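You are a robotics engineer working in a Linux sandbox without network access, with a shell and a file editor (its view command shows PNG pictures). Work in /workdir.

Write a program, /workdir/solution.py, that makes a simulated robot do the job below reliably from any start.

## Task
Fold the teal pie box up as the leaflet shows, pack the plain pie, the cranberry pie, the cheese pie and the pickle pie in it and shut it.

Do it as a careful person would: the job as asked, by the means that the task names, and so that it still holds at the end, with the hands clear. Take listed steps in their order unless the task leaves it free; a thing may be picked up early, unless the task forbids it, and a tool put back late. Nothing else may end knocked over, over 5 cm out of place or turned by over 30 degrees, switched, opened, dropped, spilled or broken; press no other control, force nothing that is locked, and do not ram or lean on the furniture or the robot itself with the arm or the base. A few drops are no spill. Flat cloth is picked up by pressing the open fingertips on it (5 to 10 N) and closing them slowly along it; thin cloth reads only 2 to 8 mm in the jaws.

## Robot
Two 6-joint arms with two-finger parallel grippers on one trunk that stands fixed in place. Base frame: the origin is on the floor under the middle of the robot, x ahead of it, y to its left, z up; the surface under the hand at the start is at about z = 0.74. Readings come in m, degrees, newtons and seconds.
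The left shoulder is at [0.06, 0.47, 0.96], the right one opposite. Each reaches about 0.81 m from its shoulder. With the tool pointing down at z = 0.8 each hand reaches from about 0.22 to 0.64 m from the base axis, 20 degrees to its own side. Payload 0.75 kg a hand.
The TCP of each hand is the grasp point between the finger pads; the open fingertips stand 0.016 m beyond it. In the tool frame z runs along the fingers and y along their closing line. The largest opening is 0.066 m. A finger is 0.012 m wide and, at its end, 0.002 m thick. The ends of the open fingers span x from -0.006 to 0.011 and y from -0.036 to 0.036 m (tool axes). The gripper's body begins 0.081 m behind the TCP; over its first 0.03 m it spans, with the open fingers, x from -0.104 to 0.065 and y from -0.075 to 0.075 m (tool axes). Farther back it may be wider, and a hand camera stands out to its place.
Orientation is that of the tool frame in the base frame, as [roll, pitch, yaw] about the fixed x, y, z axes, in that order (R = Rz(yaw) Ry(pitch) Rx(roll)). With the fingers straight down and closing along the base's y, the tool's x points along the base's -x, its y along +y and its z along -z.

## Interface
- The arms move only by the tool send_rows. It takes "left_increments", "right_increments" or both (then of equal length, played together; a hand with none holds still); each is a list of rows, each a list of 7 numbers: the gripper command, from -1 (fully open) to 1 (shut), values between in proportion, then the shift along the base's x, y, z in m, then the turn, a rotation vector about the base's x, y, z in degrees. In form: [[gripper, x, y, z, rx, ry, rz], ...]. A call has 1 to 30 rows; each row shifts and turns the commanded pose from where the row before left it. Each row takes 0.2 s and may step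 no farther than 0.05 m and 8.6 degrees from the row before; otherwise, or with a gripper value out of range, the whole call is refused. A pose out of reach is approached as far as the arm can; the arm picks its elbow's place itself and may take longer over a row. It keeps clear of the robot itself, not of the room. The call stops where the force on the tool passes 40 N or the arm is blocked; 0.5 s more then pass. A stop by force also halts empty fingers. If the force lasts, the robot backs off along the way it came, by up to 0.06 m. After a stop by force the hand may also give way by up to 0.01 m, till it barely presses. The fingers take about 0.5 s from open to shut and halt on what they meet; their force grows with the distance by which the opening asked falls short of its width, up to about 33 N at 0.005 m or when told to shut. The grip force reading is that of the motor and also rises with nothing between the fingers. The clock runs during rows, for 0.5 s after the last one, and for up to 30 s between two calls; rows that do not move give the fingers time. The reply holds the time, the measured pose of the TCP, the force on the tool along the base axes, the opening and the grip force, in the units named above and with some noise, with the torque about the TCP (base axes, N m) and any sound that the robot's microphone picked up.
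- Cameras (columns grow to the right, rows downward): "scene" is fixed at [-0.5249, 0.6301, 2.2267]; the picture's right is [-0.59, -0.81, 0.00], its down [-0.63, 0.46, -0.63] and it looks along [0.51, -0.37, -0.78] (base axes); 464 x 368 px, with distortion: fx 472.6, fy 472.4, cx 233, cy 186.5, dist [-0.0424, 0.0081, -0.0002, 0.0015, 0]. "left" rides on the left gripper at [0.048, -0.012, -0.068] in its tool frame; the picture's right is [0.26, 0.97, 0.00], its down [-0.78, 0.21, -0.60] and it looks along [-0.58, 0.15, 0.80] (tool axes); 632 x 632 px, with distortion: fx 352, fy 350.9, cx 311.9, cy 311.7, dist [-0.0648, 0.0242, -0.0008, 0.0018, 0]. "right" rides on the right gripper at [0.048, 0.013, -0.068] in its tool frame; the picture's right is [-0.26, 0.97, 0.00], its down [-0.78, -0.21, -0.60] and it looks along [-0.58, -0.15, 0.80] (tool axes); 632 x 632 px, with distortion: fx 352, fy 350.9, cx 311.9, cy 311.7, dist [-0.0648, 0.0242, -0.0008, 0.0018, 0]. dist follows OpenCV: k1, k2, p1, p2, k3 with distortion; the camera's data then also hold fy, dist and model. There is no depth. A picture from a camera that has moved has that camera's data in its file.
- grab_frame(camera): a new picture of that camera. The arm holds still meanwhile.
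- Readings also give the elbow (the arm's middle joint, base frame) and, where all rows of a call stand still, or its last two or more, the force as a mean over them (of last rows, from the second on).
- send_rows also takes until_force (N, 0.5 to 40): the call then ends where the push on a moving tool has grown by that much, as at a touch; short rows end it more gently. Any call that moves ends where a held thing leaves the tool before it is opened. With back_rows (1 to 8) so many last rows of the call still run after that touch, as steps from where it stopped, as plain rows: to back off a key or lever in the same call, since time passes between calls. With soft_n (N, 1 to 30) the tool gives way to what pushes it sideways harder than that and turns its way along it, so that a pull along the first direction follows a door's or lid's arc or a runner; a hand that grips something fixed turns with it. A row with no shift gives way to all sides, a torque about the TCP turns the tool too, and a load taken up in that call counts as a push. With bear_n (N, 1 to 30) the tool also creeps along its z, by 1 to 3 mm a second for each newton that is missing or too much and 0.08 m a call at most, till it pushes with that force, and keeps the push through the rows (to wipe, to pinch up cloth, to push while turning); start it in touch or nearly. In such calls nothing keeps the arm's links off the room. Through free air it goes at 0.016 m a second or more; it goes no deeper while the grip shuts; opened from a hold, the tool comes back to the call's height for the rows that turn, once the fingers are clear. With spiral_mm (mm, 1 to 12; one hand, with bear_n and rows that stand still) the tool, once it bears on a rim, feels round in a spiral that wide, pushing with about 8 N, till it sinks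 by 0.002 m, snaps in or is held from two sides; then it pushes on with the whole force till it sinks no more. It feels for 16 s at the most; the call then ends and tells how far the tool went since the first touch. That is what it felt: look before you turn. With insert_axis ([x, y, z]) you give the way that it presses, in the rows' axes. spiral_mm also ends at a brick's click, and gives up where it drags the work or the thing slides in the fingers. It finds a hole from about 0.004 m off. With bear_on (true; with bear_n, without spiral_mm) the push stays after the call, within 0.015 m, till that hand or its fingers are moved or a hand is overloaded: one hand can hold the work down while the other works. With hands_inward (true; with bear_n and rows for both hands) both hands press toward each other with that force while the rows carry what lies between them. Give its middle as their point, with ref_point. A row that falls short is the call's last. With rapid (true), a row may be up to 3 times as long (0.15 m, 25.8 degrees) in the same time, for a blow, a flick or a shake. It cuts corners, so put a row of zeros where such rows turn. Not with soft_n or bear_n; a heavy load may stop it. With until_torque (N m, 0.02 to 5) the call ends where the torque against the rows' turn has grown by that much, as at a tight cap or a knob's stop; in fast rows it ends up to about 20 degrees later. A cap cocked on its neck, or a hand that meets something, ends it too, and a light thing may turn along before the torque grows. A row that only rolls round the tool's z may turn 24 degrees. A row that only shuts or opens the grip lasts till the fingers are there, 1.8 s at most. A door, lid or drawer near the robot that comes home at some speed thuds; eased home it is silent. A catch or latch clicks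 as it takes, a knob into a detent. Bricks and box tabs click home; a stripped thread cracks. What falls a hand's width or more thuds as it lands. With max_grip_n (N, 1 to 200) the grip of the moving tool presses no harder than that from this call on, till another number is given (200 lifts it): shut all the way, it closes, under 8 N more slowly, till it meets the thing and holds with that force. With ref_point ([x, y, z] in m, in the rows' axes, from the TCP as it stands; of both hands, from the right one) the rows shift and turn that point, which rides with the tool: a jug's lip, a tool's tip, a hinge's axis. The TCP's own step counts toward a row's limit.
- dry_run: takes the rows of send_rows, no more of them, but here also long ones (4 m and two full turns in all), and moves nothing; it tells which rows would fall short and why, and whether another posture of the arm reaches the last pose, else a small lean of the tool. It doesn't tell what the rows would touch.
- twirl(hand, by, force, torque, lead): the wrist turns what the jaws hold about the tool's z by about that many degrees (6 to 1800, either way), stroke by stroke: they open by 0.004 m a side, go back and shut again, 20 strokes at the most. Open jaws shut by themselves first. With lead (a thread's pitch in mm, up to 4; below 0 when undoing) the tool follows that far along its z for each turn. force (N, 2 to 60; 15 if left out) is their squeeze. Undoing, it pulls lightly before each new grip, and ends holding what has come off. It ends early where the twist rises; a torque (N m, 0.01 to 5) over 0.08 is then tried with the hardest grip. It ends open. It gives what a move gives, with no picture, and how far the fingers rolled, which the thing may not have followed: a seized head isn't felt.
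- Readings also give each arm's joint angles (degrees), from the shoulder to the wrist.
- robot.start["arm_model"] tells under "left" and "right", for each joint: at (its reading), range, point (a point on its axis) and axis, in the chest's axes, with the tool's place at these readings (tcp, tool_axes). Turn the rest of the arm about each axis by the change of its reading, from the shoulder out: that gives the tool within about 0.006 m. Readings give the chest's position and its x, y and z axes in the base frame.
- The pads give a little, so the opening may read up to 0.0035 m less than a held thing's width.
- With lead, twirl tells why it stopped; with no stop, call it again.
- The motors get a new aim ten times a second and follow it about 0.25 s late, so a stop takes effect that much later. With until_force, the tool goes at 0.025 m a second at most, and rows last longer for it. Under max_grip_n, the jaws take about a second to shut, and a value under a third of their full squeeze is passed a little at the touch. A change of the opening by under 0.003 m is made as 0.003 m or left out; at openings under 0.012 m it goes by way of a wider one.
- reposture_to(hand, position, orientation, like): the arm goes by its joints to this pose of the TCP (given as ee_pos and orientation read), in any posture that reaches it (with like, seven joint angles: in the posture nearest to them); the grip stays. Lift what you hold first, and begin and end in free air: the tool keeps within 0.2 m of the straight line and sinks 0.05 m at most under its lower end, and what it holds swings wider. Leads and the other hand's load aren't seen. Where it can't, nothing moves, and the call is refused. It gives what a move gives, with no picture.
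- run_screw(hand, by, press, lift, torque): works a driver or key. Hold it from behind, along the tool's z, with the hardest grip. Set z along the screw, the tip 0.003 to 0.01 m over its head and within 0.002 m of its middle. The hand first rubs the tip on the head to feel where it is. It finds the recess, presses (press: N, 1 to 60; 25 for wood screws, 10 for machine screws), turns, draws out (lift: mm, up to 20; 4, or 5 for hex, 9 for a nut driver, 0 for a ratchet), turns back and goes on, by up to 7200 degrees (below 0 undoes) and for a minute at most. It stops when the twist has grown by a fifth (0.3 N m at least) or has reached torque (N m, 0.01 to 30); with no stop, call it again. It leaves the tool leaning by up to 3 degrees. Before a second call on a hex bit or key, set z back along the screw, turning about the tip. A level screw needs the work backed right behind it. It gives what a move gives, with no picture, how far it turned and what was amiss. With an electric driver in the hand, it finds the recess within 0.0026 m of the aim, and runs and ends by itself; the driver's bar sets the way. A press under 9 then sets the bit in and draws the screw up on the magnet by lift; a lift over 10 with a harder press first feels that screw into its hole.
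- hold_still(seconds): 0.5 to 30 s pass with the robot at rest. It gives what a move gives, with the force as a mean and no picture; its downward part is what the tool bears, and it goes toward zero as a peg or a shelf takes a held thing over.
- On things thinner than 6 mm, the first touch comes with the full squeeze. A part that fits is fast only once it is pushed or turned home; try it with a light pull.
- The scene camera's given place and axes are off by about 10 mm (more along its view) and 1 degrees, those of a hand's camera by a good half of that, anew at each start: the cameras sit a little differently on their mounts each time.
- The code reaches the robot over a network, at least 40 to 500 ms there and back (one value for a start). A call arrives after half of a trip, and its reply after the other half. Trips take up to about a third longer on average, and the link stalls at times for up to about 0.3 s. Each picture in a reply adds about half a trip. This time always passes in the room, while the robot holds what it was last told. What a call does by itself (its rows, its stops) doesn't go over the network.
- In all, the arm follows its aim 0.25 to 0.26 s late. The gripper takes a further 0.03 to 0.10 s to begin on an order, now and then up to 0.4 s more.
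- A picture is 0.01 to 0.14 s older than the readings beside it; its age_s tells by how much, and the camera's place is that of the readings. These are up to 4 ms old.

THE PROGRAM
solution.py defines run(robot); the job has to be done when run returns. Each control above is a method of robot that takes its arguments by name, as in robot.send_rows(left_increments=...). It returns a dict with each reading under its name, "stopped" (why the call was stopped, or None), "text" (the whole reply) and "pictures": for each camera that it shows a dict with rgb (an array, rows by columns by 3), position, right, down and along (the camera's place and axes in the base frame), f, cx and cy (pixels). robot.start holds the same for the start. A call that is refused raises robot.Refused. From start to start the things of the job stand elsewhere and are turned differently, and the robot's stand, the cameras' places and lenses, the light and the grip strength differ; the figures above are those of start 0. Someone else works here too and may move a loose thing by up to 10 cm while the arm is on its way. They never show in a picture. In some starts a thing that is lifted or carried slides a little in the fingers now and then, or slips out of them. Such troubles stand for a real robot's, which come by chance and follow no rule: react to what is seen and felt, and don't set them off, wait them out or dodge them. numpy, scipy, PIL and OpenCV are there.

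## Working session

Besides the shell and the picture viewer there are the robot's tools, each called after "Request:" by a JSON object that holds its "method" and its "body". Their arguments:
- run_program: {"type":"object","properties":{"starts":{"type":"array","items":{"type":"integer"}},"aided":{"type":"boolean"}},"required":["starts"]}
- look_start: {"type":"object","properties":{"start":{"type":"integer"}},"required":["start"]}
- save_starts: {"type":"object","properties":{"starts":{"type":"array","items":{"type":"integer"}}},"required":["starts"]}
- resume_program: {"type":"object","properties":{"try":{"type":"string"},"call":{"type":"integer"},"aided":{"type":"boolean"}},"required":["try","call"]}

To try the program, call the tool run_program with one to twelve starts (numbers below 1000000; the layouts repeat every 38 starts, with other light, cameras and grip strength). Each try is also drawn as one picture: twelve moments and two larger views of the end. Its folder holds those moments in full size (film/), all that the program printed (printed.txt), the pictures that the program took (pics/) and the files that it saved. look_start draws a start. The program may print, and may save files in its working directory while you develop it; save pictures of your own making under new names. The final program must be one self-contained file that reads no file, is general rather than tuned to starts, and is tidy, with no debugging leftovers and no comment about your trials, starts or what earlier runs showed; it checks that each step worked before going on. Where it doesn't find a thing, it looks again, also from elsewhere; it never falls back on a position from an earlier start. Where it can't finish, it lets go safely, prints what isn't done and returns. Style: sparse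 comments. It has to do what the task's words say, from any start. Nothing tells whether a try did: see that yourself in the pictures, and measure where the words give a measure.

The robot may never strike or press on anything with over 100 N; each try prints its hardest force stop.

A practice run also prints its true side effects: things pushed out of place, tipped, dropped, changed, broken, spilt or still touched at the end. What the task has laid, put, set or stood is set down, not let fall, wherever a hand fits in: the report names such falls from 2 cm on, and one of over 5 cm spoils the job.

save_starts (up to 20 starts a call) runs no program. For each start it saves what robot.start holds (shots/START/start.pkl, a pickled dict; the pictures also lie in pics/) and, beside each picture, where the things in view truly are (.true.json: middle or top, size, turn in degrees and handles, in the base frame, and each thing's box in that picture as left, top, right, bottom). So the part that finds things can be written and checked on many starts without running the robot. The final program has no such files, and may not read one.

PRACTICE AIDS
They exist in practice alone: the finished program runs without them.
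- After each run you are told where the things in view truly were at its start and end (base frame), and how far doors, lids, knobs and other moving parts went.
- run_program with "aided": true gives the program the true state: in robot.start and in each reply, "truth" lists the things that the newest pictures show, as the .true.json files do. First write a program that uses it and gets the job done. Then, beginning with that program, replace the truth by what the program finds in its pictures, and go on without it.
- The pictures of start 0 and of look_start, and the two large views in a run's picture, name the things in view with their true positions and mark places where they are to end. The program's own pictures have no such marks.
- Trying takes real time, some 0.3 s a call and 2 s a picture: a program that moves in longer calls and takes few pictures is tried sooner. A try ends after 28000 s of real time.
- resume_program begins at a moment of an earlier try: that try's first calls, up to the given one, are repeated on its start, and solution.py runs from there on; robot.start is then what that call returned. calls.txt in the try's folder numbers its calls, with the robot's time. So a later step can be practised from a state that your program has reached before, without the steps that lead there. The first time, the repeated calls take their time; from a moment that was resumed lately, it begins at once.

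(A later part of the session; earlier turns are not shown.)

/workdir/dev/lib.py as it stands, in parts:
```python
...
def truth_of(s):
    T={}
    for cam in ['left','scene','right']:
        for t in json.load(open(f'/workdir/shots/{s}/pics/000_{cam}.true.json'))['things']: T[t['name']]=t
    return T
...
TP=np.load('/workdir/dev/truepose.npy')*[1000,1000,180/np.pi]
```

```bash
cd /workdir && cat src/30_vision.py src/35_find.py
```

```text
# ---------------------------------------------------------------- pictures

class View:
    """An undistorted picture with the camera's pose."""

    def __init__(self, picture):
        rgb = np.ascontiguousarray(picture["rgb"][..., :3])
        self.f, self.c = vec(picture["f"], picture.get("fy", picture["f"])), vec(picture["cx"], picture["cy"])
        K = np.array([[self.f[0], 0, self.c[0]], [0, self.f[1], self.c[1]], [0, 0, 1]])
        self.rgb = cv2.undistort(rgb, K, np.asarray(picture.get("dist", np.zeros(5)), float))
        axes = np.stack([picture["right"], picture["down"], picture["along"]], 1)
        self.T = pose(np.asarray(picture["position"]) * 1000, Rotation.from_matrix(axes).as_matrix())
        smooth = cv2.GaussianBlur(self.rgb.astype(np.float32), (0, 0), 0.7)
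        grey = smooth.mean(-1)
        plain = (grey > np.percentile(grey, 70)) & (np.ptp(smooth, axis=-1) < 0.25 * grey) & (grey < 250)
        if plain.sum() > 3000:
            white = np.median(smooth[plain], 0)
            smooth *= white.mean() / white
        self.colour = smooth
        self.grey = smooth.mean(-1)
        self.red = smooth[..., 0]
        self.teal = ((smooth[..., 1] + smooth[..., 2]) / 2 - smooth[..., 0]) / (self.grey + 12)

    def project(self, P, T=None):
        p = apply(inv(self.T if T is None else T), P)
        return p[..., :2] / np.maximum(p[..., 2:], 1e-3) * self.f + self.c

    def rays(self, u, T=None):
        u = np.asarray(u, float)
        d = np.concatenate([(u - self.c) / self.f, np.ones_like(u[..., :1])], -1)
        return unit(d @ (self.T if T is None else T)[:3, :3].T)

    def on_plane(self, u, z):
        d = self.rays(u)
        return self.T[:3, 3] + d * ((z - self.T[2, 3]) / d[..., 2:])

    def inside(self, u, margin=3):
        return ((u > margin) & (u < vec(*self.grey.shape[::-1]) - 1 - margin)).all(-1)


def sample(image, u):
    return map_coordinates(image, [u[..., 1], u[..., 0]], order=1, mode="nearest")


def visible_edges(view, T, frames):
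    """The carton's edge points that a camera at T sees: place, pixel, outward normal, panel and what lies behind."""
    F = frames[EDGE_OWNER]
    P = np.einsum("nij,nj->ni", F[:, :3, :3], EDGE_POINTS) + F[:, :3, 3]
    out, up = np.einsum("nij,nj->ni", F[:, :3, :3], EDGE_NORMALS), F[:, :3, 2]
    ray = P - T[:3, 3]
    across = unit(np.cross(ray, np.cross(up, out)))
    across *= np.where((across * out).sum(1) < 0, -1, 1)[:, None]
    P = P + up * (np.sign((across * up).sum(1)) * CARD / 2)[:, None]
    u = view.project(P, T)
    keep = view.inside(u, 8) & (ray @ T[:3, 2] > 25)
    P, u, across, owner, tangent = P[keep], u[keep], across[keep], EDGE_OWNER[keep], np.cross(up, out)[keep]
    t = unit(view.project(P + tangent, T) - u)
    n = t[:, ::-1] * [1, -1]
    n *= np.sign(((view.project(P + across, T) - u) * n).sum(1))[:, None]
    depth = np.linalg.norm(P - T[:3, 3], axis=1)
    near, far = (first_hit(frames, T[:3, 3], view.rays(u + n * k, T))[0] for k in (2.5, 7))
    own = first_hit(frames, T[:3, 3], view.rays(u - n, T))[0]
    keep = (own > depth - 8) & (near > depth + 8) & (np.isinf(near) == np.isinf(far)) & (far > depth + 8)
    return P[keep], u[keep], n[keep], owner[keep], np.isinf(near[keep])


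def find_edges(view, u, n, free, reach):
    """How many pixels along its normal each edge really lies, and how far that is to be trusted."""
    k = np.arange(-reach - 5, reach + 5.01, 0.5)
    S = u[:, None] + n[:, None] * k[None, :, None]
    red, teal, grey = sample(view.red, S), sample(view.teal, S), sample(view.grey, S)
    seen = view.inside(S, 4)
    seen = seen[:, :-20] & seen[:, 20:]
    rise = (red[:, 11:-9] - red[:, 9:-11]) / (red[:, 16:-4] + 20)
    card_within = np.maximum(teal[:, :-20], teal[:, 5:-15]) > 0.28
    outer = rise * (card_within & (teal[:, 18:-2] < 0.16) & (red[:, 17:-3] > 1.4 * red[:, 4:-16] + 5) & (red[:, 17:-3] > 60))
    step = np.abs(grey[:, 11:-9] - grey[:, 9:-11]) / (grey[:, 10:-10] + 20)
    inner = 2 * step * (card_within & (teal[:, 18:-2] > 0.28))
    strength = np.where(free[:, None], outer, inner)
    score = strength * seen / (1 + (k[10:-10] / (reach + 2)) ** 2)
    j = score.argmax(1)
    i = np.arange(len(j))
    found = (score[i, j] > 0.06) & (j > 0) & (j < score.shape[1] - 1)
    j = np.clip(j, 1, score.shape[1] - 2)
    a, b, c = (np.where(free[:, None], rise, step)[i, j + d] for d in (-1, 0, 1))
    offset = k[10:-10][j] + 0.5 * np.clip(0.5 * (a - c) / np.minimum(a - 2 * b + c, -1e-6), -1, 1)
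    return offset, found * np.where(free, 1.0, 0.2)


def fit_carton(views, carton, camera_sd=(3.0, 1.0), place_sd=(5.0, 3.0), angle_sd=None, reaches=(24, 16, 10, 6, 4, 3, 3)):
    """Fits the carton, and each camera's pose, to the edges in the pictures. Returns the carton, the poses and details."""
    angle_sd = angle_sd or {}
    sd = np.r_[place_sd[0], place_sd[0], place_sd[1], [angle_sd.get(c, 0.05) for c in CREASES],
               np.tile(np.repeat(camera_sd, 3), len(views))]
    m = 3 + len(CREASES)
    x = np.zeros(len(sd))

    def state():
        c = carton.bent({name: carton.angles[name] + d for name, d in zip(CREASES, x[3:m])})
        c.T = pose(c.T[:3, 3] + [x[0], x[1], 0], rot(Z * x[2]) @ c.T[:3, :3])
        return c, [pose(v.T[:3, 3] + d[:3], rot(d[3:]) @ v.T[:3, :3]) for v, d in zip(views, x[m:].reshape(-1, 6))]

    for reach in reaches:
        now, cameras = state()
        by_name = now.frames()
        frames = np.array(list(by_name.values()))
        axes = np.array([by_name[c][:3, :3] @ PANELS[c][2] for c in CREASES])
        pivots = np.array([apply(by_name[c], vec(*PANELS[c][1], 0)) for c in CREASES])
        rows = []
        for i, (view, T) in enumerate(zip(views, cameras)):
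            P, u, n, owner, free = visible_edges(view, T, frames)
            offset, weight = find_edges(view, u, n, free, reach)
            p = apply(inv(T), P)
            g = n * view.f / p[:, 2:]
            g = np.c_[g, -(g * p[:, :2]).sum(1) / p[:, 2]] @ T[:3, :3].T
            J = np.zeros((len(P), len(x)))
            J[:, :2], J[:, 2] = g[:, :2], np.radians(np.cross(P - now.T[:3, 3], g)[:, 2])
            J[:, 3:m] = np.radians((np.cross(axes, P[:, None] - pivots) * g[:, None]).sum(-1)) * MOVED_BY[owner]
            J[:, m + 6 * i:m + 6 * i + 6] = -np.c_[g, np.radians(np.cross(P - T[:3, 3], g))]
            rows.append((J, offset, weight, owner, np.full(len(P), i)))
        J, offset, weight, owner, source = (np.concatenate(a) for a in zip(*rows))
        dx, scale = np.zeros(len(x)), 0.25 * reach + 0.3
        for width in (3 * scale, 1.5 * scale, scale, scale):
            w = weight / (1 + ((offset - J @ dx) / width) ** 2) ** 2 / (2.5 * scale) ** 2
            H = J.T @ (J * w[:, None]) + np.diag(sd ** -2.0)
            dx = np.linalg.solve(H, J.T @ (w * offset) - x / sd ** 2)
        x += dx
    good = (weight > 0) & (np.abs(offset - J @ dx) < 1.5)
    cov = np.linalg.inv(H)
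    now, cameras = state()
    return now, cameras, {
        "hits": int(good.sum()), "found": int((weight > 0).sum()), "cov": cov,
        "score": float((weight * good).sum()),
        "view_hits": np.bincount(source[good], minlength=len(views)),
        "panel_hits": dict(zip(NAMES, np.bincount(owner[good], minlength=len(NAMES)))),
        "angle_sd": dict(zip(CREASES, np.sqrt(np.diag(cov))[3:m])),
    }
# ---------------------------------------------------------------- finding the fingers and the blank

TIP_X, TIP_Z, TIP_WIDTH, TIP_THICK, MAX_OPEN = 3.1, 16.0, 9.6, 2.6, 66.0
NOMINAL_MOUNT = {"left": pose((47.3, -12.7, -67.6), rot((-31.15, -23.98, 72.44))),
                 "right": pose((47.3, 12.6, -67.2), rot((-25.66, -33.37, 100.8)))}
MOUNT_SD = vec(4.0, 4.0, 5.5, 0.4, 0.4, 0.4)


def _finger_lines():
    a, b = TIP_X - TIP_WIDTH / 2, TIP_X + TIP_WIDTH / 2
    lines = ((vec(b, 35.35, TIP_Z), vec(0.206, 0.425, -1), np.arange(2, 36, 2.0)),
             (vec(a, 32.73, TIP_Z), vec(-0.362, 0.101, -1), np.arange(2, 50, 2.0)),
             (vec(a, 32.73, TIP_Z), X, np.arange(1.5, 8.6, 0.5)))
    both = [((p + d * k) * [1, s, 1], d * [1, s, 1]) for s in (-1, 1) for p, d, ks in lines for k in ks]
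    return np.array([p for p, _ in both]), np.array([d for _, d in both])


FINGER_POINTS, FINGER_WAYS = _finger_lines()


def mounted(hand, d):
    return pose(NOMINAL_MOUNT[hand][:3, 3] + d[:3], rot(d[3:]) @ NOMINAL_MOUNT[hand][:3, :3])


def fit_mount(hand, views):
    """The camera's offset on its hand from the outline of the open fingers, with its information matrix."""
    P = FINGER_POINTS
    core = np.c_[P[:, 0] * 0 + TIP_X, np.sign(P[:, 1]) * (34 + (18 - P[:, 2]) * 0.25), P[:, 2] - 2]
    darkest = np.max([v.grey for v in views], 0)
    view = views[0]

    def outline(d):
        T = mounted(hand, d)
        u = view.project(P, T)
        n = unit(view.project(P + 0.1 * FINGER_WAYS, T) - u)[:, ::-1] * [1, -1]
        return u, n * np.sign(((u - view.project(core, T)) * n).sum(1))[:, None]

    shade, n = np.log(cv2.GaussianBlur(darkest, (0, 0), 2.5) + 10), outline(np.zeros(6))[1]
    steps = np.arange(-16, 16.1, 1.0)
    shifts = np.stack(np.meshgrid(steps, steps, steps[::2]), -1).reshape(-1, 3)
    u = view.project(P[::3] - shifts[:, None], NOMINAL_MOUNT[hand])
    contrast = np.minimum(sample(shade, u + 3 * n[::3]) - sample(shade, u - 3 * n[::3]), 0.8).mean(1)
    d = np.r_[shifts[contrast.argmax()], 0, 0, 0]
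    for reach in (8, 5, 3, 3):
        u, n = outline(d)
        k = np.arange(-reach - 4, reach + 4.01, 0.5)
        g = sample(darkest, u[:, None] + n[:, None] * k[None, :, None])
        rise = (g[:, 9:-7] - g[:, 7:-9]) * (g[:, :-16] < 0.6 * g[:, 16:])
        peak = rise * (rise > 0.6 * rise.max(1, keepdims=True))
        offset = (peak * k[8:-8]).sum(1) / (peak.sum(1) + 1e-6)
        found = (rise.max(1) > 8) & view.inside(u, 10)
        J = np.stack([((outline(d + 0.01 * e)[0] - u) * n).sum(1) / 0.01 for e in np.eye(6)], 1)
        step, scale = np.zeros(6), 0.15 * reach
        for _ in range(4):
            w = found / (1 + ((offset - J @ step) / scale) ** 2) / (3 * scale) ** 2
            H = J.T @ (J * w[:, None]) + np.diag(MOUNT_SD ** -2.0)
            step = np.linalg.solve(H, J.T @ (w * offset) - d / MOUNT_SD ** 2)
        d = d + step
    if (found & (np.abs(offset - J @ step) < 0.7)).mean() < 0.6:
        return np.zeros(6), np.diag(MOUNT_SD ** -2.0)
    return d, np.linalg.inv(np.linalg.inv(H) + np.diag(vec(0.2, 0.2, 0.4, 0.05, 0.05, 0.05) ** 2))


CELL = 5.0
GRID = np.stack(np.meshgrid(np.arange(-50, 850, CELL), np.arange(-500, 750, CELL), [TABLE + CARD], indexing="ij"), -1)[:, :, 0]


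def table_map(view):
    """The table seen from above: 1 where it is teal, -1 where it is bare, 0 where the picture does not tell."""
    u = view.project(GRID)
    seen = view.inside(u) & ((GRID - view.T[:3, 3]) @ view.T[:3, 2] > 30)
    teal, grey = sample(view.teal, u), sample(view.grey, u)
    bright = grey > 0.45 * np.percentile(view.grey, 90)
    return (seen * (((teal > 0.28) & (grey > 35)) * 1.0 - ((teal < 0.15) & bright))).astype(np.float32)


def blank_guesses(evidence, yaws, count):
    """The best places of the flat blank in a table map, as (score, x, y, yaw)."""
    half, found = 76, []
    for yaw in yaws:
        shape = np.zeros((2 * half + 1,) * 2, np.uint8)
        for outline in OUTLINES:
            corners = (outline - [0, 80]) @ rot(Z * yaw)[:2, :2].T / CELL + half
            cv2.fillPoly(shape, [np.round(corners[:, ::-1] * 8).astype(np.int32)], 1, shift=3)
        kernel = 2.0 * shape - cv2.dilate(shape, np.ones((9, 9), np.uint8))
        score = cv2.filter2D(evidence, -1, kernel.astype(np.float32), borderType=cv2.BORDER_CONSTANT)
        i = np.unravel_index(score.argmax(), score.shape)
        found.append((score[i], *(GRID[i] - rot(Z * yaw) @ vec(0, 80, 0))[:2], yaw))
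    best = []
    for guess in sorted(found, reverse=True):
        if all(abs(wrap(guess[3] - other[3])) > 20 for other in best):
            best.append(guess)
    return best[:count]


WIDE_SEARCH = (44, 34, 24, 16, 10, 6, 4, 3, 3)


def sight_blank(view, yaws, count=1):
    """The camera's pose relative to the flat blank, with the details of the fit; None if the blank is not made out."""
    fits = []
    for _, x, y, yaw in blank_guesses(table_map(view), yaws, count):
        carton, (T,), info = fit_carton([view], Carton(x, y, yaw), (15.0, 4.0), (0.01, 0.01), reaches=WIDE_SEARCH)
        fits.append((info["hits"], inv(carton.T) @ T, carton, info))
    hits, relative, carton, info = max(fits, key=lambda f: f[0])
    return (relative, carton, info) if hits > 70 and hits > 0.8 * info["found"] else None
```

```bash
cd /workdir && cat src/40_rig.py dev/lib.py dev/devlog.py dev/build.py dev/exp/calib.py
```

```text
# ---------------------------------------------------------------- the arms

PLAY = vec(0.18, 0.77, 0.46, 0.28, 0.22, 0.3)
MASSES = ((1, vec(20, 0, 200), 0.8), (2, vec(0, 0, 120), 0.4), (3, vec(0, 0, 60), 0.4), (4, vec(0, 0, 50), 0.2),
          (5, vec(-10, 0, -10), 0.6))
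ARM_SD = np.r_[1.0, 1.0, 1.0, 2.5, 2.5, 2.5, 0.12, 0.2, 0.4, 0.4]


def gravity_torque(hand, q):
    """What the arm's weight puts on joints 2 to 5, in N m."""
    frames = chain(hand, q)
    torque = np.zeros(6)
    for link, centre, mass in MASSES:
        p = apply(frames[link], centre)
        for j in range(1, link + 1):
            r, axis = p - frames[j][:3, 3], frames[j][:3, :3] @ JOINT_AXES[j]
            torque[j] += mass * 9.81e-3 * (r[0] * axis[1] - r[1] * axis[0])
    return torque[1:5]


def joint_error(errors, torque):
    return errors[:6] + np.r_[0, errors[6:] * torque, 0]


def fingertip(opening, finger=0):
    """The end of a finger's pad (finger 1 or -1) or the point midway between the two (0), in the tool frame."""
    return vec(TIP_X, finger * opening / 2, TIP_Z)


class Arm:
    """One arm: its readings, its command and what is known of its errors. Poses are true ones unless called read."""

    def __init__(self, hand, reply):
        self.hand = hand
        self.errors, self.mount = np.zeros(10), NOMINAL_MOUNT[hand]
        self.joints, self.lean, self.bias = None, np.zeros(6), np.zeros(6)
        self.update(reply)
        self.command, self.aimed, self.grip = self.joints.copy(), self.joints.copy(), MAX_OPEN

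    def update(self, reply):
        h = self.hand
        self.read = pose(np.asarray(reply[h + "_ee_pos"]) * 1000,
                         Rotation.from_euler("xyz", reply[h + "_orientation"], degrees=True).as_matrix())
        self.joints = inverse(h, self.read, np.delete(reply[h + "_joint angles"], 2) * JOINT_SIGN[h])
        self.opening = reply[h + "_grip_width"] * 1000
        self.force = np.asarray(reply[h + "_force"], float)

    def error_at(self, q):
        return joint_error(self.errors, gravity_torque(self.hand, q))

    def pose_at(self, q):
        return forward(self.hand, q + self.error_at(q))

    def joints_for(self, T, near=None):
        q = inverse(self.hand, T, near)
        return q - self.error_at(q)

    @property
    def T(self):
        return self.pose_at(self.joints)

    @property
    def goal(self):
        return self.pose_at(self.aimed)

    def tip(self, finger=0):
        return apply(self.T, fingertip(self.opening, finger))

    def row(self, q, grip):
        """The next row towards joint angles q, leading each joint by its friction."""
        self.lean = np.clip(self.lean + (q - self.aimed) / (0.35 * PLAY), -1, 1)
        self.aimed, self.grip = q, grip
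        return self.row_to(q - self.bias + PLAY * self.lean)

    def row_to(self, command):
        A, B = forward(self.hand, self.command), forward(self.hand, command)
        self.command = command
        return [float(v) for v in (np.clip(1 - 2 * self.grip / MAX_OPEN, -1, 1), *(B[:3, 3] - A[:3, 3]) / 1000,
                                   *rotvec(B[:3, :3] @ A[:3, :3].T))]

    def learn_bias(self, gain):
        miss = self.joints - self.aimed
        sure = np.abs(self.lean) > 0.9
        self.bias = np.clip(self.bias + gain * miss * np.where(sure, 1, 0.5), -4, 4)


class Rig:
    """Both arms and the cameras."""

    def __init__(self, robot):
        self.robot = robot
        self.arms = {h: Arm(h, robot.start) for h in HANDS}
        self.heard = ""

    def __getitem__(self, hand):
        return self.arms[hand]

    def take(self, reply):
        for arm in self.arms.values():
            arm.update(reply)
        self.heard += " ".join(line for line in reply["text"].splitlines() if "sound" in line or "heard" in line)
        if reply["stopped"]:
            for arm in self.arms.values():
                arm.command, arm.aimed, arm.lean = arm.joints - arm.bias, arm.joints.copy(), np.zeros(6)
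            raise Trouble(f"the move was stopped: {reply['stopped']}")

    def play(self, tracks, **options):
        """Plays lists of (joint angles, opening), one item a row, on one or both arms."""
        count = max(map(len, tracks.values()))
        tracks = {h: t + t[-1:] * (count - len(t)) for h, t in tracks.items()}
        for first in range(0, count, 30):
            rows = {h + "_increments": [self[h].row(*item) for item in t[first:first + 30]] for h, t in tracks.items()}
            self.take(self.robot.send_rows(**rows, **options))

    def track(self, hand, poses, grip=None, step=6.0, turn=3.0):
        """Rows along straight lines through the poses, at most step mm and turn degrees each."""
        arm = self[hand]
        grip = arm.grip if grip is None else grip
        A, q, track = arm.goal, arm.aimed, []
        for B in poses:
            far = np.linalg.norm(apply(B, Z * TIP_Z) - apply(A, Z * TIP_Z))
            count = int(np.ceil(max(far / step, np.linalg.norm(rotvec(B @ inv(A))) / turn, 1e-3)))
            for k in range(1, count + 1):
                q = arm.joints_for(blend(A @ pose(Z * TIP_Z), B @ pose(Z * TIP_Z), k / count) @ pose(-Z * TIP_Z), q)
                track.append((q, grip))
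            A = B
        return track

    def swing(self, hand, stations, grip=None, step=4.0):
        """Rows along straight lines in joint space."""
        arm = self[hand]
        grip = arm.grip if grip is None else grip
        a, track = arm.aimed, []
        for b in stations:
            far = np.linalg.norm(forward(hand, b)[:3, 3] - forward(hand, a)[:3, 3])
            turn = np.linalg.norm(rotvec(forward(hand, b) @ inv(forward(hand, a))))
            count = int(np.ceil(max(np.abs((b - a) * [1.3, 1.3, 1, 0.7, 0.8, 0.7]).max(), far / 7, turn * 0.7, 1e-3) / step))
            track += [(a + (b - a) * k / count, grip) for k in range(1, count + 1)]
            a = b
        return track

    def move(self, hand, poses, grip=None, step=6.0, turn=3.0, **options):
        self.play({hand: self.track(hand, poses, grip, step, turn)}, **options)

    def settle(self, *hands, within=1.2, tries=3):
        """In free air: takes out what is left between the aim and the readings."""
        for _ in range(tries):
            for h in hands:
                self[h].learn_bias(0.8)
            off = [h for h in hands if np.linalg.norm(apply(self[h].T - self[h].goal, Z * TIP_Z)) > within]
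            if not off:
                return
            self.play({h: [(self[h].aimed, self[h].grip)] for h in off})

    def grip(self, hand, opening, rows=2, **options):
        self.play({hand: [(self[hand].aimed, opening)] * rows}, **options)

    def look(self, camera):
        view = View(self.robot.grab_frame(camera=camera)["pictures"][camera])
        if camera in HANDS:
            view.T = self[camera].T @ self[camera].mount
        return view


def solve_arms(sightings, mounts, carton):
    """Joint errors, camera mounts and the blank's place that best explain the sightings (hand, joints, pose, covariance)."""
    floor = np.diag(vec(0.4, 0.4, 0.4, 0.07, 0.07, 0.07) ** 2)
    torques = [gravity_torque(h, q) for h, q, _, _ in sightings]
    roots = [np.linalg.cholesky(np.linalg.inv(cov + floor)).T for _, _, _, cov in sightings]

    def parts(x):
        arms = {h: (x[16 * i:16 * i + 10], x[16 * i + 10:16 * i + 16]) for i, h in enumerate(HANDS)}
        return arms, pose(carton.T[:3, 3] + [x[32], x[33], 0], rot(Z * x[34]) @ carton.T[:3, :3])

    def misses(x):
        arms, B = parts(x)
        out = []
        for (h, q, relative, _), torque, root in zip(sightings, torques, roots):
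            seen, told = B @ relative, forward(h, q + joint_error(arms[h][0], torque)) @ mounted(h, arms[h][1])
            out.append(root @ np.r_[seen[:3, 3] - told[:3, 3], rotvec(seen[:3, :3] @ told[:3, :3].T)])
        priors = [np.r_[arms[h][0] / ARM_SD, np.linalg.cholesky(mounts[h][1]).T @ (arms[h][1] - mounts[h][0])] for h in HANDS]
        return np.concatenate(out + priors + [x[32:] / 100])

    x = np.r_[np.zeros(10), mounts["left"][0], np.zeros(10), mounts["right"][0], 0, 0, 0]
    n = 6 * len(sightings)
    for attempt in range(6):
        r = misses(x)
        J = np.stack([(misses(x + 1e-3 * e) - r) / 1e-3 for e in np.eye(len(x))], 1)
        w = np.ones(len(r))
        if attempt > 1:
            w[:n] = np.repeat(1 / (1 + (r[:n].reshape(-1, 6) ** 2).sum(1) / 30), 6)
        x -= np.linalg.solve(J.T @ (J * w[:, None]), J.T @ (w * r))
    arms, B = parts(x)
    return arms, Carton(B[0, 3], B[1, 3], atan(B[1, 0], B[0, 0])), np.linalg.norm(misses(x)[:n].reshape(-1, 6), axis=1)
import glob as _g, pickle, json, sys, os
for _f in sorted(_g.glob('/workdir/src/*.py')): exec(compile(open(_f).read(),_f,'exec'))
np.set_printoptions(precision=2,suppress=True,linewidth=170)
def lastrun(k=-1): return sorted(_g.glob('/workdir/runs/*'),key=lambda s:int(os.path.basename(s).split('_')[0]))[k]
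def rundir(n): return _g.glob(f'/workdir/runs/{int(n):03d}_*')[0]
def loadlog(d):
    out=[]
    with open(d+'/log.pkl','rb') as f:
        while True:
            try: out.append(pickle.load(f))
            except EOFError: break
    for e in out:
        for c in e['reply'].get('pictures',{}).values():
            if c['rgb'].ndim==1: c['rgb']=cv2.imdecode(c['rgb'],1)
    return out
def truth_of(s):
    T={}
    for cam in ['left','scene','right']:
        for t in json.load(open(f'/workdir/shots/{s}/pics/000_{cam}.true.json'))['things']: T[t['name']]=t
    return T
def rd(r,h): return pose(np.array(r[h+'_ee_pos'])*1000,Rotation.from_euler('xyz',r[h+'_orientation'],degrees=True).as_matrix())
def draw(view,carton,T=None,tag=''):
    T=view.T if T is None else T
    im=view.rgb[...,::-1].copy(); P,u,n,o,free=visible_edges(view,T,np.array(list(carton.frames().values())))
    for a,f in zip(u,free): cv2.circle(im,tuple(np.round(a*8).astype(int)),8,(0,0,255) if f else (0,255,255),-1,cv2.LINE_AA,3)
    cv2.putText(im,str(tag),(5,im.shape[0]-10),0,0.8,(0,255,255),2)
    return im
def montage(ims,cols,w,name='m'):
    ims=[cv2.resize(i,(w,int(w*i.shape[0]/i.shape[1])),interpolation=cv2.INTER_AREA if w<i.shape[1] else cv2.INTER_CUBIC) for i in ims]
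    H=max(i.shape[0] for i in ims); ims=[np.pad(i,((0,H-i.shape[0]),(0,0),(0,0))) for i in ims]
    while len(ims)%cols: ims.append(np.zeros_like(ims[0]))
    cv2.imwrite(f'/workdir/view/{name}.png',np.vstack([np.hstack(ims[i:i+cols]) for i in range(0,len(ims),cols)]))
TP=np.load('/workdir/dev/truepose.npy')*[1000,1000,180/np.pi]
import pickle as _pk
np.set_printoptions(precision=1, suppress=True, linewidth=200)
class Logged:
    def __init__(s, robot):
        s.robot, s.start, s.Refused, s.f, s.n, s.truth, s.note = robot, robot.start, robot.Refused, open('log.pkl', 'wb'), 0, {}, None
        s.put('start', {}, robot.start)
    def put(s, name, kw, r):
        for t in r.get('truth', []) or []: s.truth[t['name'].replace('teal pie box ', '')] = dict(t, n=s.n)
        r = dict(r); r['pictures'] = {k: dict(c, rgb=cv2.imencode('.png', c['rgb'])[1].ravel()) for k, c in r.get('pictures', {}).items()}
        _pk.dump(dict(name=name, kw=kw, reply=r, n=s.n, note=s.note() if s.note else None), s.f); s.f.flush()
    def __getattr__(s, name):
        def call(**kw):
            r = getattr(s.robot, name)(**kw); s.n += 1; s.put(name, kw, r); return r
        return call
import sys, glob
parts=[open(f).read() for f in sorted(glob.glob('/workdir/src/*.py'))]
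if len(sys.argv)>1:
    parts.append(open('/workdir/dev/devlog.py').read()); parts.append(open(f'/workdir/dev/exp/{sys.argv[1]}.py').read())
open('/workdir/solution.py','w').write('\n\n'.join(p.rstrip('\n')+'\n' for p in parts))
compile(open('/workdir/solution.py').read(),'solution.py','exec')
def run(robot):
    robot=Logged(robot); r=robot.start
    rng=np.random.default_rng(int(r['left_ee_pos'][0]*1e4))
    def rd(r,h): return pose(np.array(r[h+'_ee_pos'])*1000,Rotation.from_euler('xyz',r[h+'_orientation'],degrees=True).as_matrix())
    cmd={h:rd(r,h) for h in HANDS}; Q={h:inverse(h,cmd[h]) for h in HANDS}
    robot.note=lambda:{h:cmd[h].copy() for h in HANDS}
    b=robot.truth['teal pie box']; c=np.array(b['centre'])*1000
    def go(h,q):
        n=int(np.abs(q-Q[h]).max()/4)+2; rows=[]; prev=cmd[h]
        for k in range(1,n+1):
            T=forward(h,Q[h]+(q-Q[h])*k/n); rows.append([-1,*(T[:3,3]-prev[:3,3])/1000,*rotvec(T[:3,:3]@prev[:3,:3].T)]); prev=T
        cmd[h]=prev;Q[h]=q
        for k in range(0,n,30): r=robot.send_rows(**{h+'_increments':rows[k:k+30]})
        if r['stopped'] or 'reach' in r['text']: print(r['text'])
        return r
    park={'left':vec(0,0,90,0,70,0),'right':vec(0,0,90,0,70,0)}
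    for h in HANDS: go(h,park[h])
    for h in HANDS:
        for i in range(16):
            while True:
                hd=rng.uniform(-180,180);tl=rng.uniform(0,50)
                R=aim(slant(hd,tl),vec(cos(a:=rng.uniform(-180,180)),sin(a),0))
                tgt=c+[rng.uniform(-40,40),rng.uniform(-50,50),0]; v=R@unit(vec(-0.3,0,0.95))
                if v[2]>-0.6: continue
                T=pose(tgt-v*rng.uniform(170,260)-R@vec(48,0,-68),R); q=inverse(h,T)
                if joint_margin(q)<8 or abs(q[5])>150 or abs(q[3])>80 or q[4]<20 or T[2,3]<825 or T[0,3]<290 or T[0,3]>c[0]+60: continue
                if all((P:=apply(forward(h,Q[h]+(q-Q[h])*t),[[0,0,16],[-104,0,-90],[65,0,-70],[0,75,-81],[0,-75,-81]]))[:,2].min()>790 and (P[:,0]-0.6*(P[:,2]-740)).max()<c[0]+110 and not ((P[:,0]<230)&(P[:,2]<930)).any() for t in np.linspace(0,1,8)): break
            r=go(h,q); print(h,q,np.delete(r[h+'_joint angles'],2)*JOINT_SIGN[h]-q)
            robot.grab_frame(camera=h)
        go(h,park[h])
```

View /workdir/start0/pics/000_scene.png

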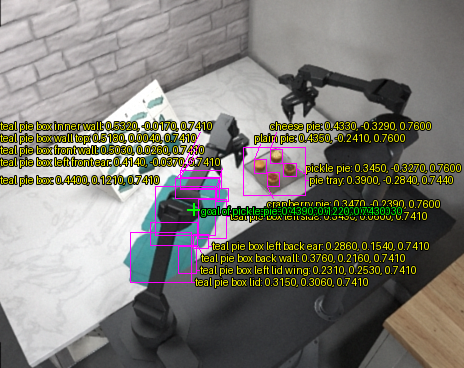

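View /workdir/start0/pics/000_left.png

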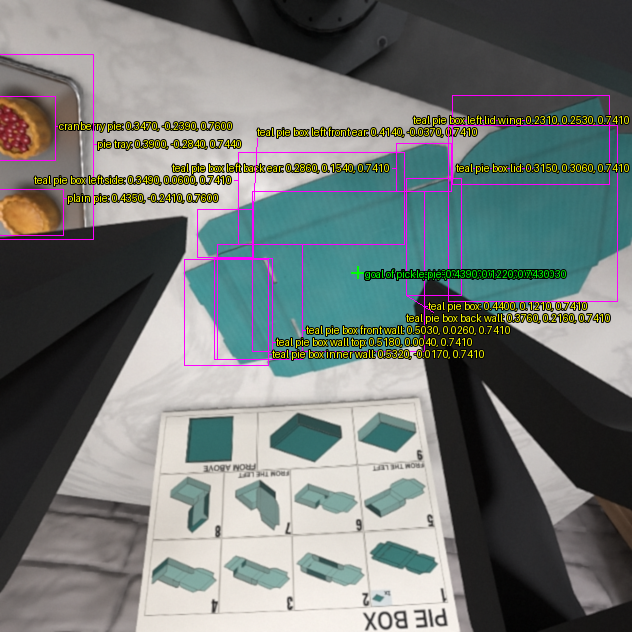

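```bash
cd /workdir && ls view runs; python3 -c "
exec(open('dev/lib.py').read())
for s in range(38):
    t=truth_of(s); tr=[v for k,v in t.items() if 'tray' in k]
    print(s,TP[s], np.array(tr[0]['centre'])[:2]*1000 if tr else None)
import pprint
pprint.pprint(truth_of(0)['teal pie box']); pprint.pprint([v for k,v in truth_of(0).items() if 'side' in k][:2])
"
```

```text
runs:
002_start1
004_start18
005_start3
006_start18
007_start3
007_start6

view:
leaf.png
m.png
m2.png
ov_left.png
ov_right.png
ov_scene.png
0 [439.84 120.89  33.92] [ 390. -284.]
1 [443.13 138.79   8.77] [ 412. -225.]
2 [469.33  39.37   8.4 ] [ 388. -266.]
3 [468.89  90.82 -15.72] [ 470. -351.]
4 [390.45 179.67 -23.08] [ 446. -207.]
5 [388.27 124.4  -14.56] [ 426. -291.]
6 [478.39  69.48 -24.19] [ 502. -293.]
7 [349.54  91.04 -19.54] [ 350. -292.]
8 [273.64  68.89  31.08] [ 321. -339.]
9 [398.15 136.94  20.48] [ 437. -227.]
10 [393.89 149.78  36.93] [ 364. -284.]
11 [319.59 140.69  10.91] [ 339. -207.]
12 [430.79  65.82   9.06] [ 383. -299.]
13 [326.49 171.04 -14.42] [ 442. -197.]
14 [432.79 189.23  13.51] [ 415. -203.]
15 [429.49  92.69 -24.74] [ 315. -245.]
16 [362.41 137.82 -20.22] [ 281. -202.]
17 [478.61 142.92   8.93] [ 370. -190.]
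18 [410.52  75.74  -1.61] [ 484. -227.]
19 [414.39 127.38   4.4 ] [ 351. -254.]
20 [405.12  61.08  -7.53] [ 364. -283.]
21 [444.64 158.82   9.49] [ 411. -219.]
22 [368.36 179.24 158.57] [ 319. -312.]
23 [359.2  158.01  16.09] [ 433. -205.]
24 [322.89 183.65  -6.92] [ 369. -144.]
25 [ 402.98  219.95 -159.4 ] [ 353. -245.]
26 [386.72 135.7  163.5 ] [ 292. -352.]
27 [365.47  60.4  -11.5 ] [ 415. -309.]
28 [324.56 227.67  -5.4 ] [ 453. -200.]
29 [406.35 130.68  27.46] [ 430. -289.]
30 [370.74   0.91 -28.8 ] [ 344. -343.]
31 [501.45 212.16  13.27] None
32 [289.94  66.96   1.28] None
33 [369.48 133.77 -17.04] [ 315. -302.]
34 [321.02 170.86  24.64] None
35 [373.77 159.3   24.23] [ 463. -286.]
36 [439.99 125.15  27.89] [ 464. -260.]
37 [455.63  35.04  -3.65] [ 433. -285.]
{'centre': [0.44, 0.121, 0.741],
 'foot_top_z': [0.74, 0.743],
 'name': 'teal pie box',
 'size': [0.173, 0.183, 0.003],
 'tilt': 0,
 'yaw': 34.0}
[{'name': 'teal pie box inside',
  'size': [0.146, 0.146],
  'top': [0.439, 0.122, 0.743],
  'yaw': 34.0},
 {'axis': [-0.56, 0.83, 0.0],
  'centre': [0.349, 0.06, 0.741],
  'moves': 'turns',
  'name': 'teal pie box left side',
  'now': 0.0,
  'pivot': [0.368, 0.072, 0.741],
  'shut_open': [90.0, 0.0]}]
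```

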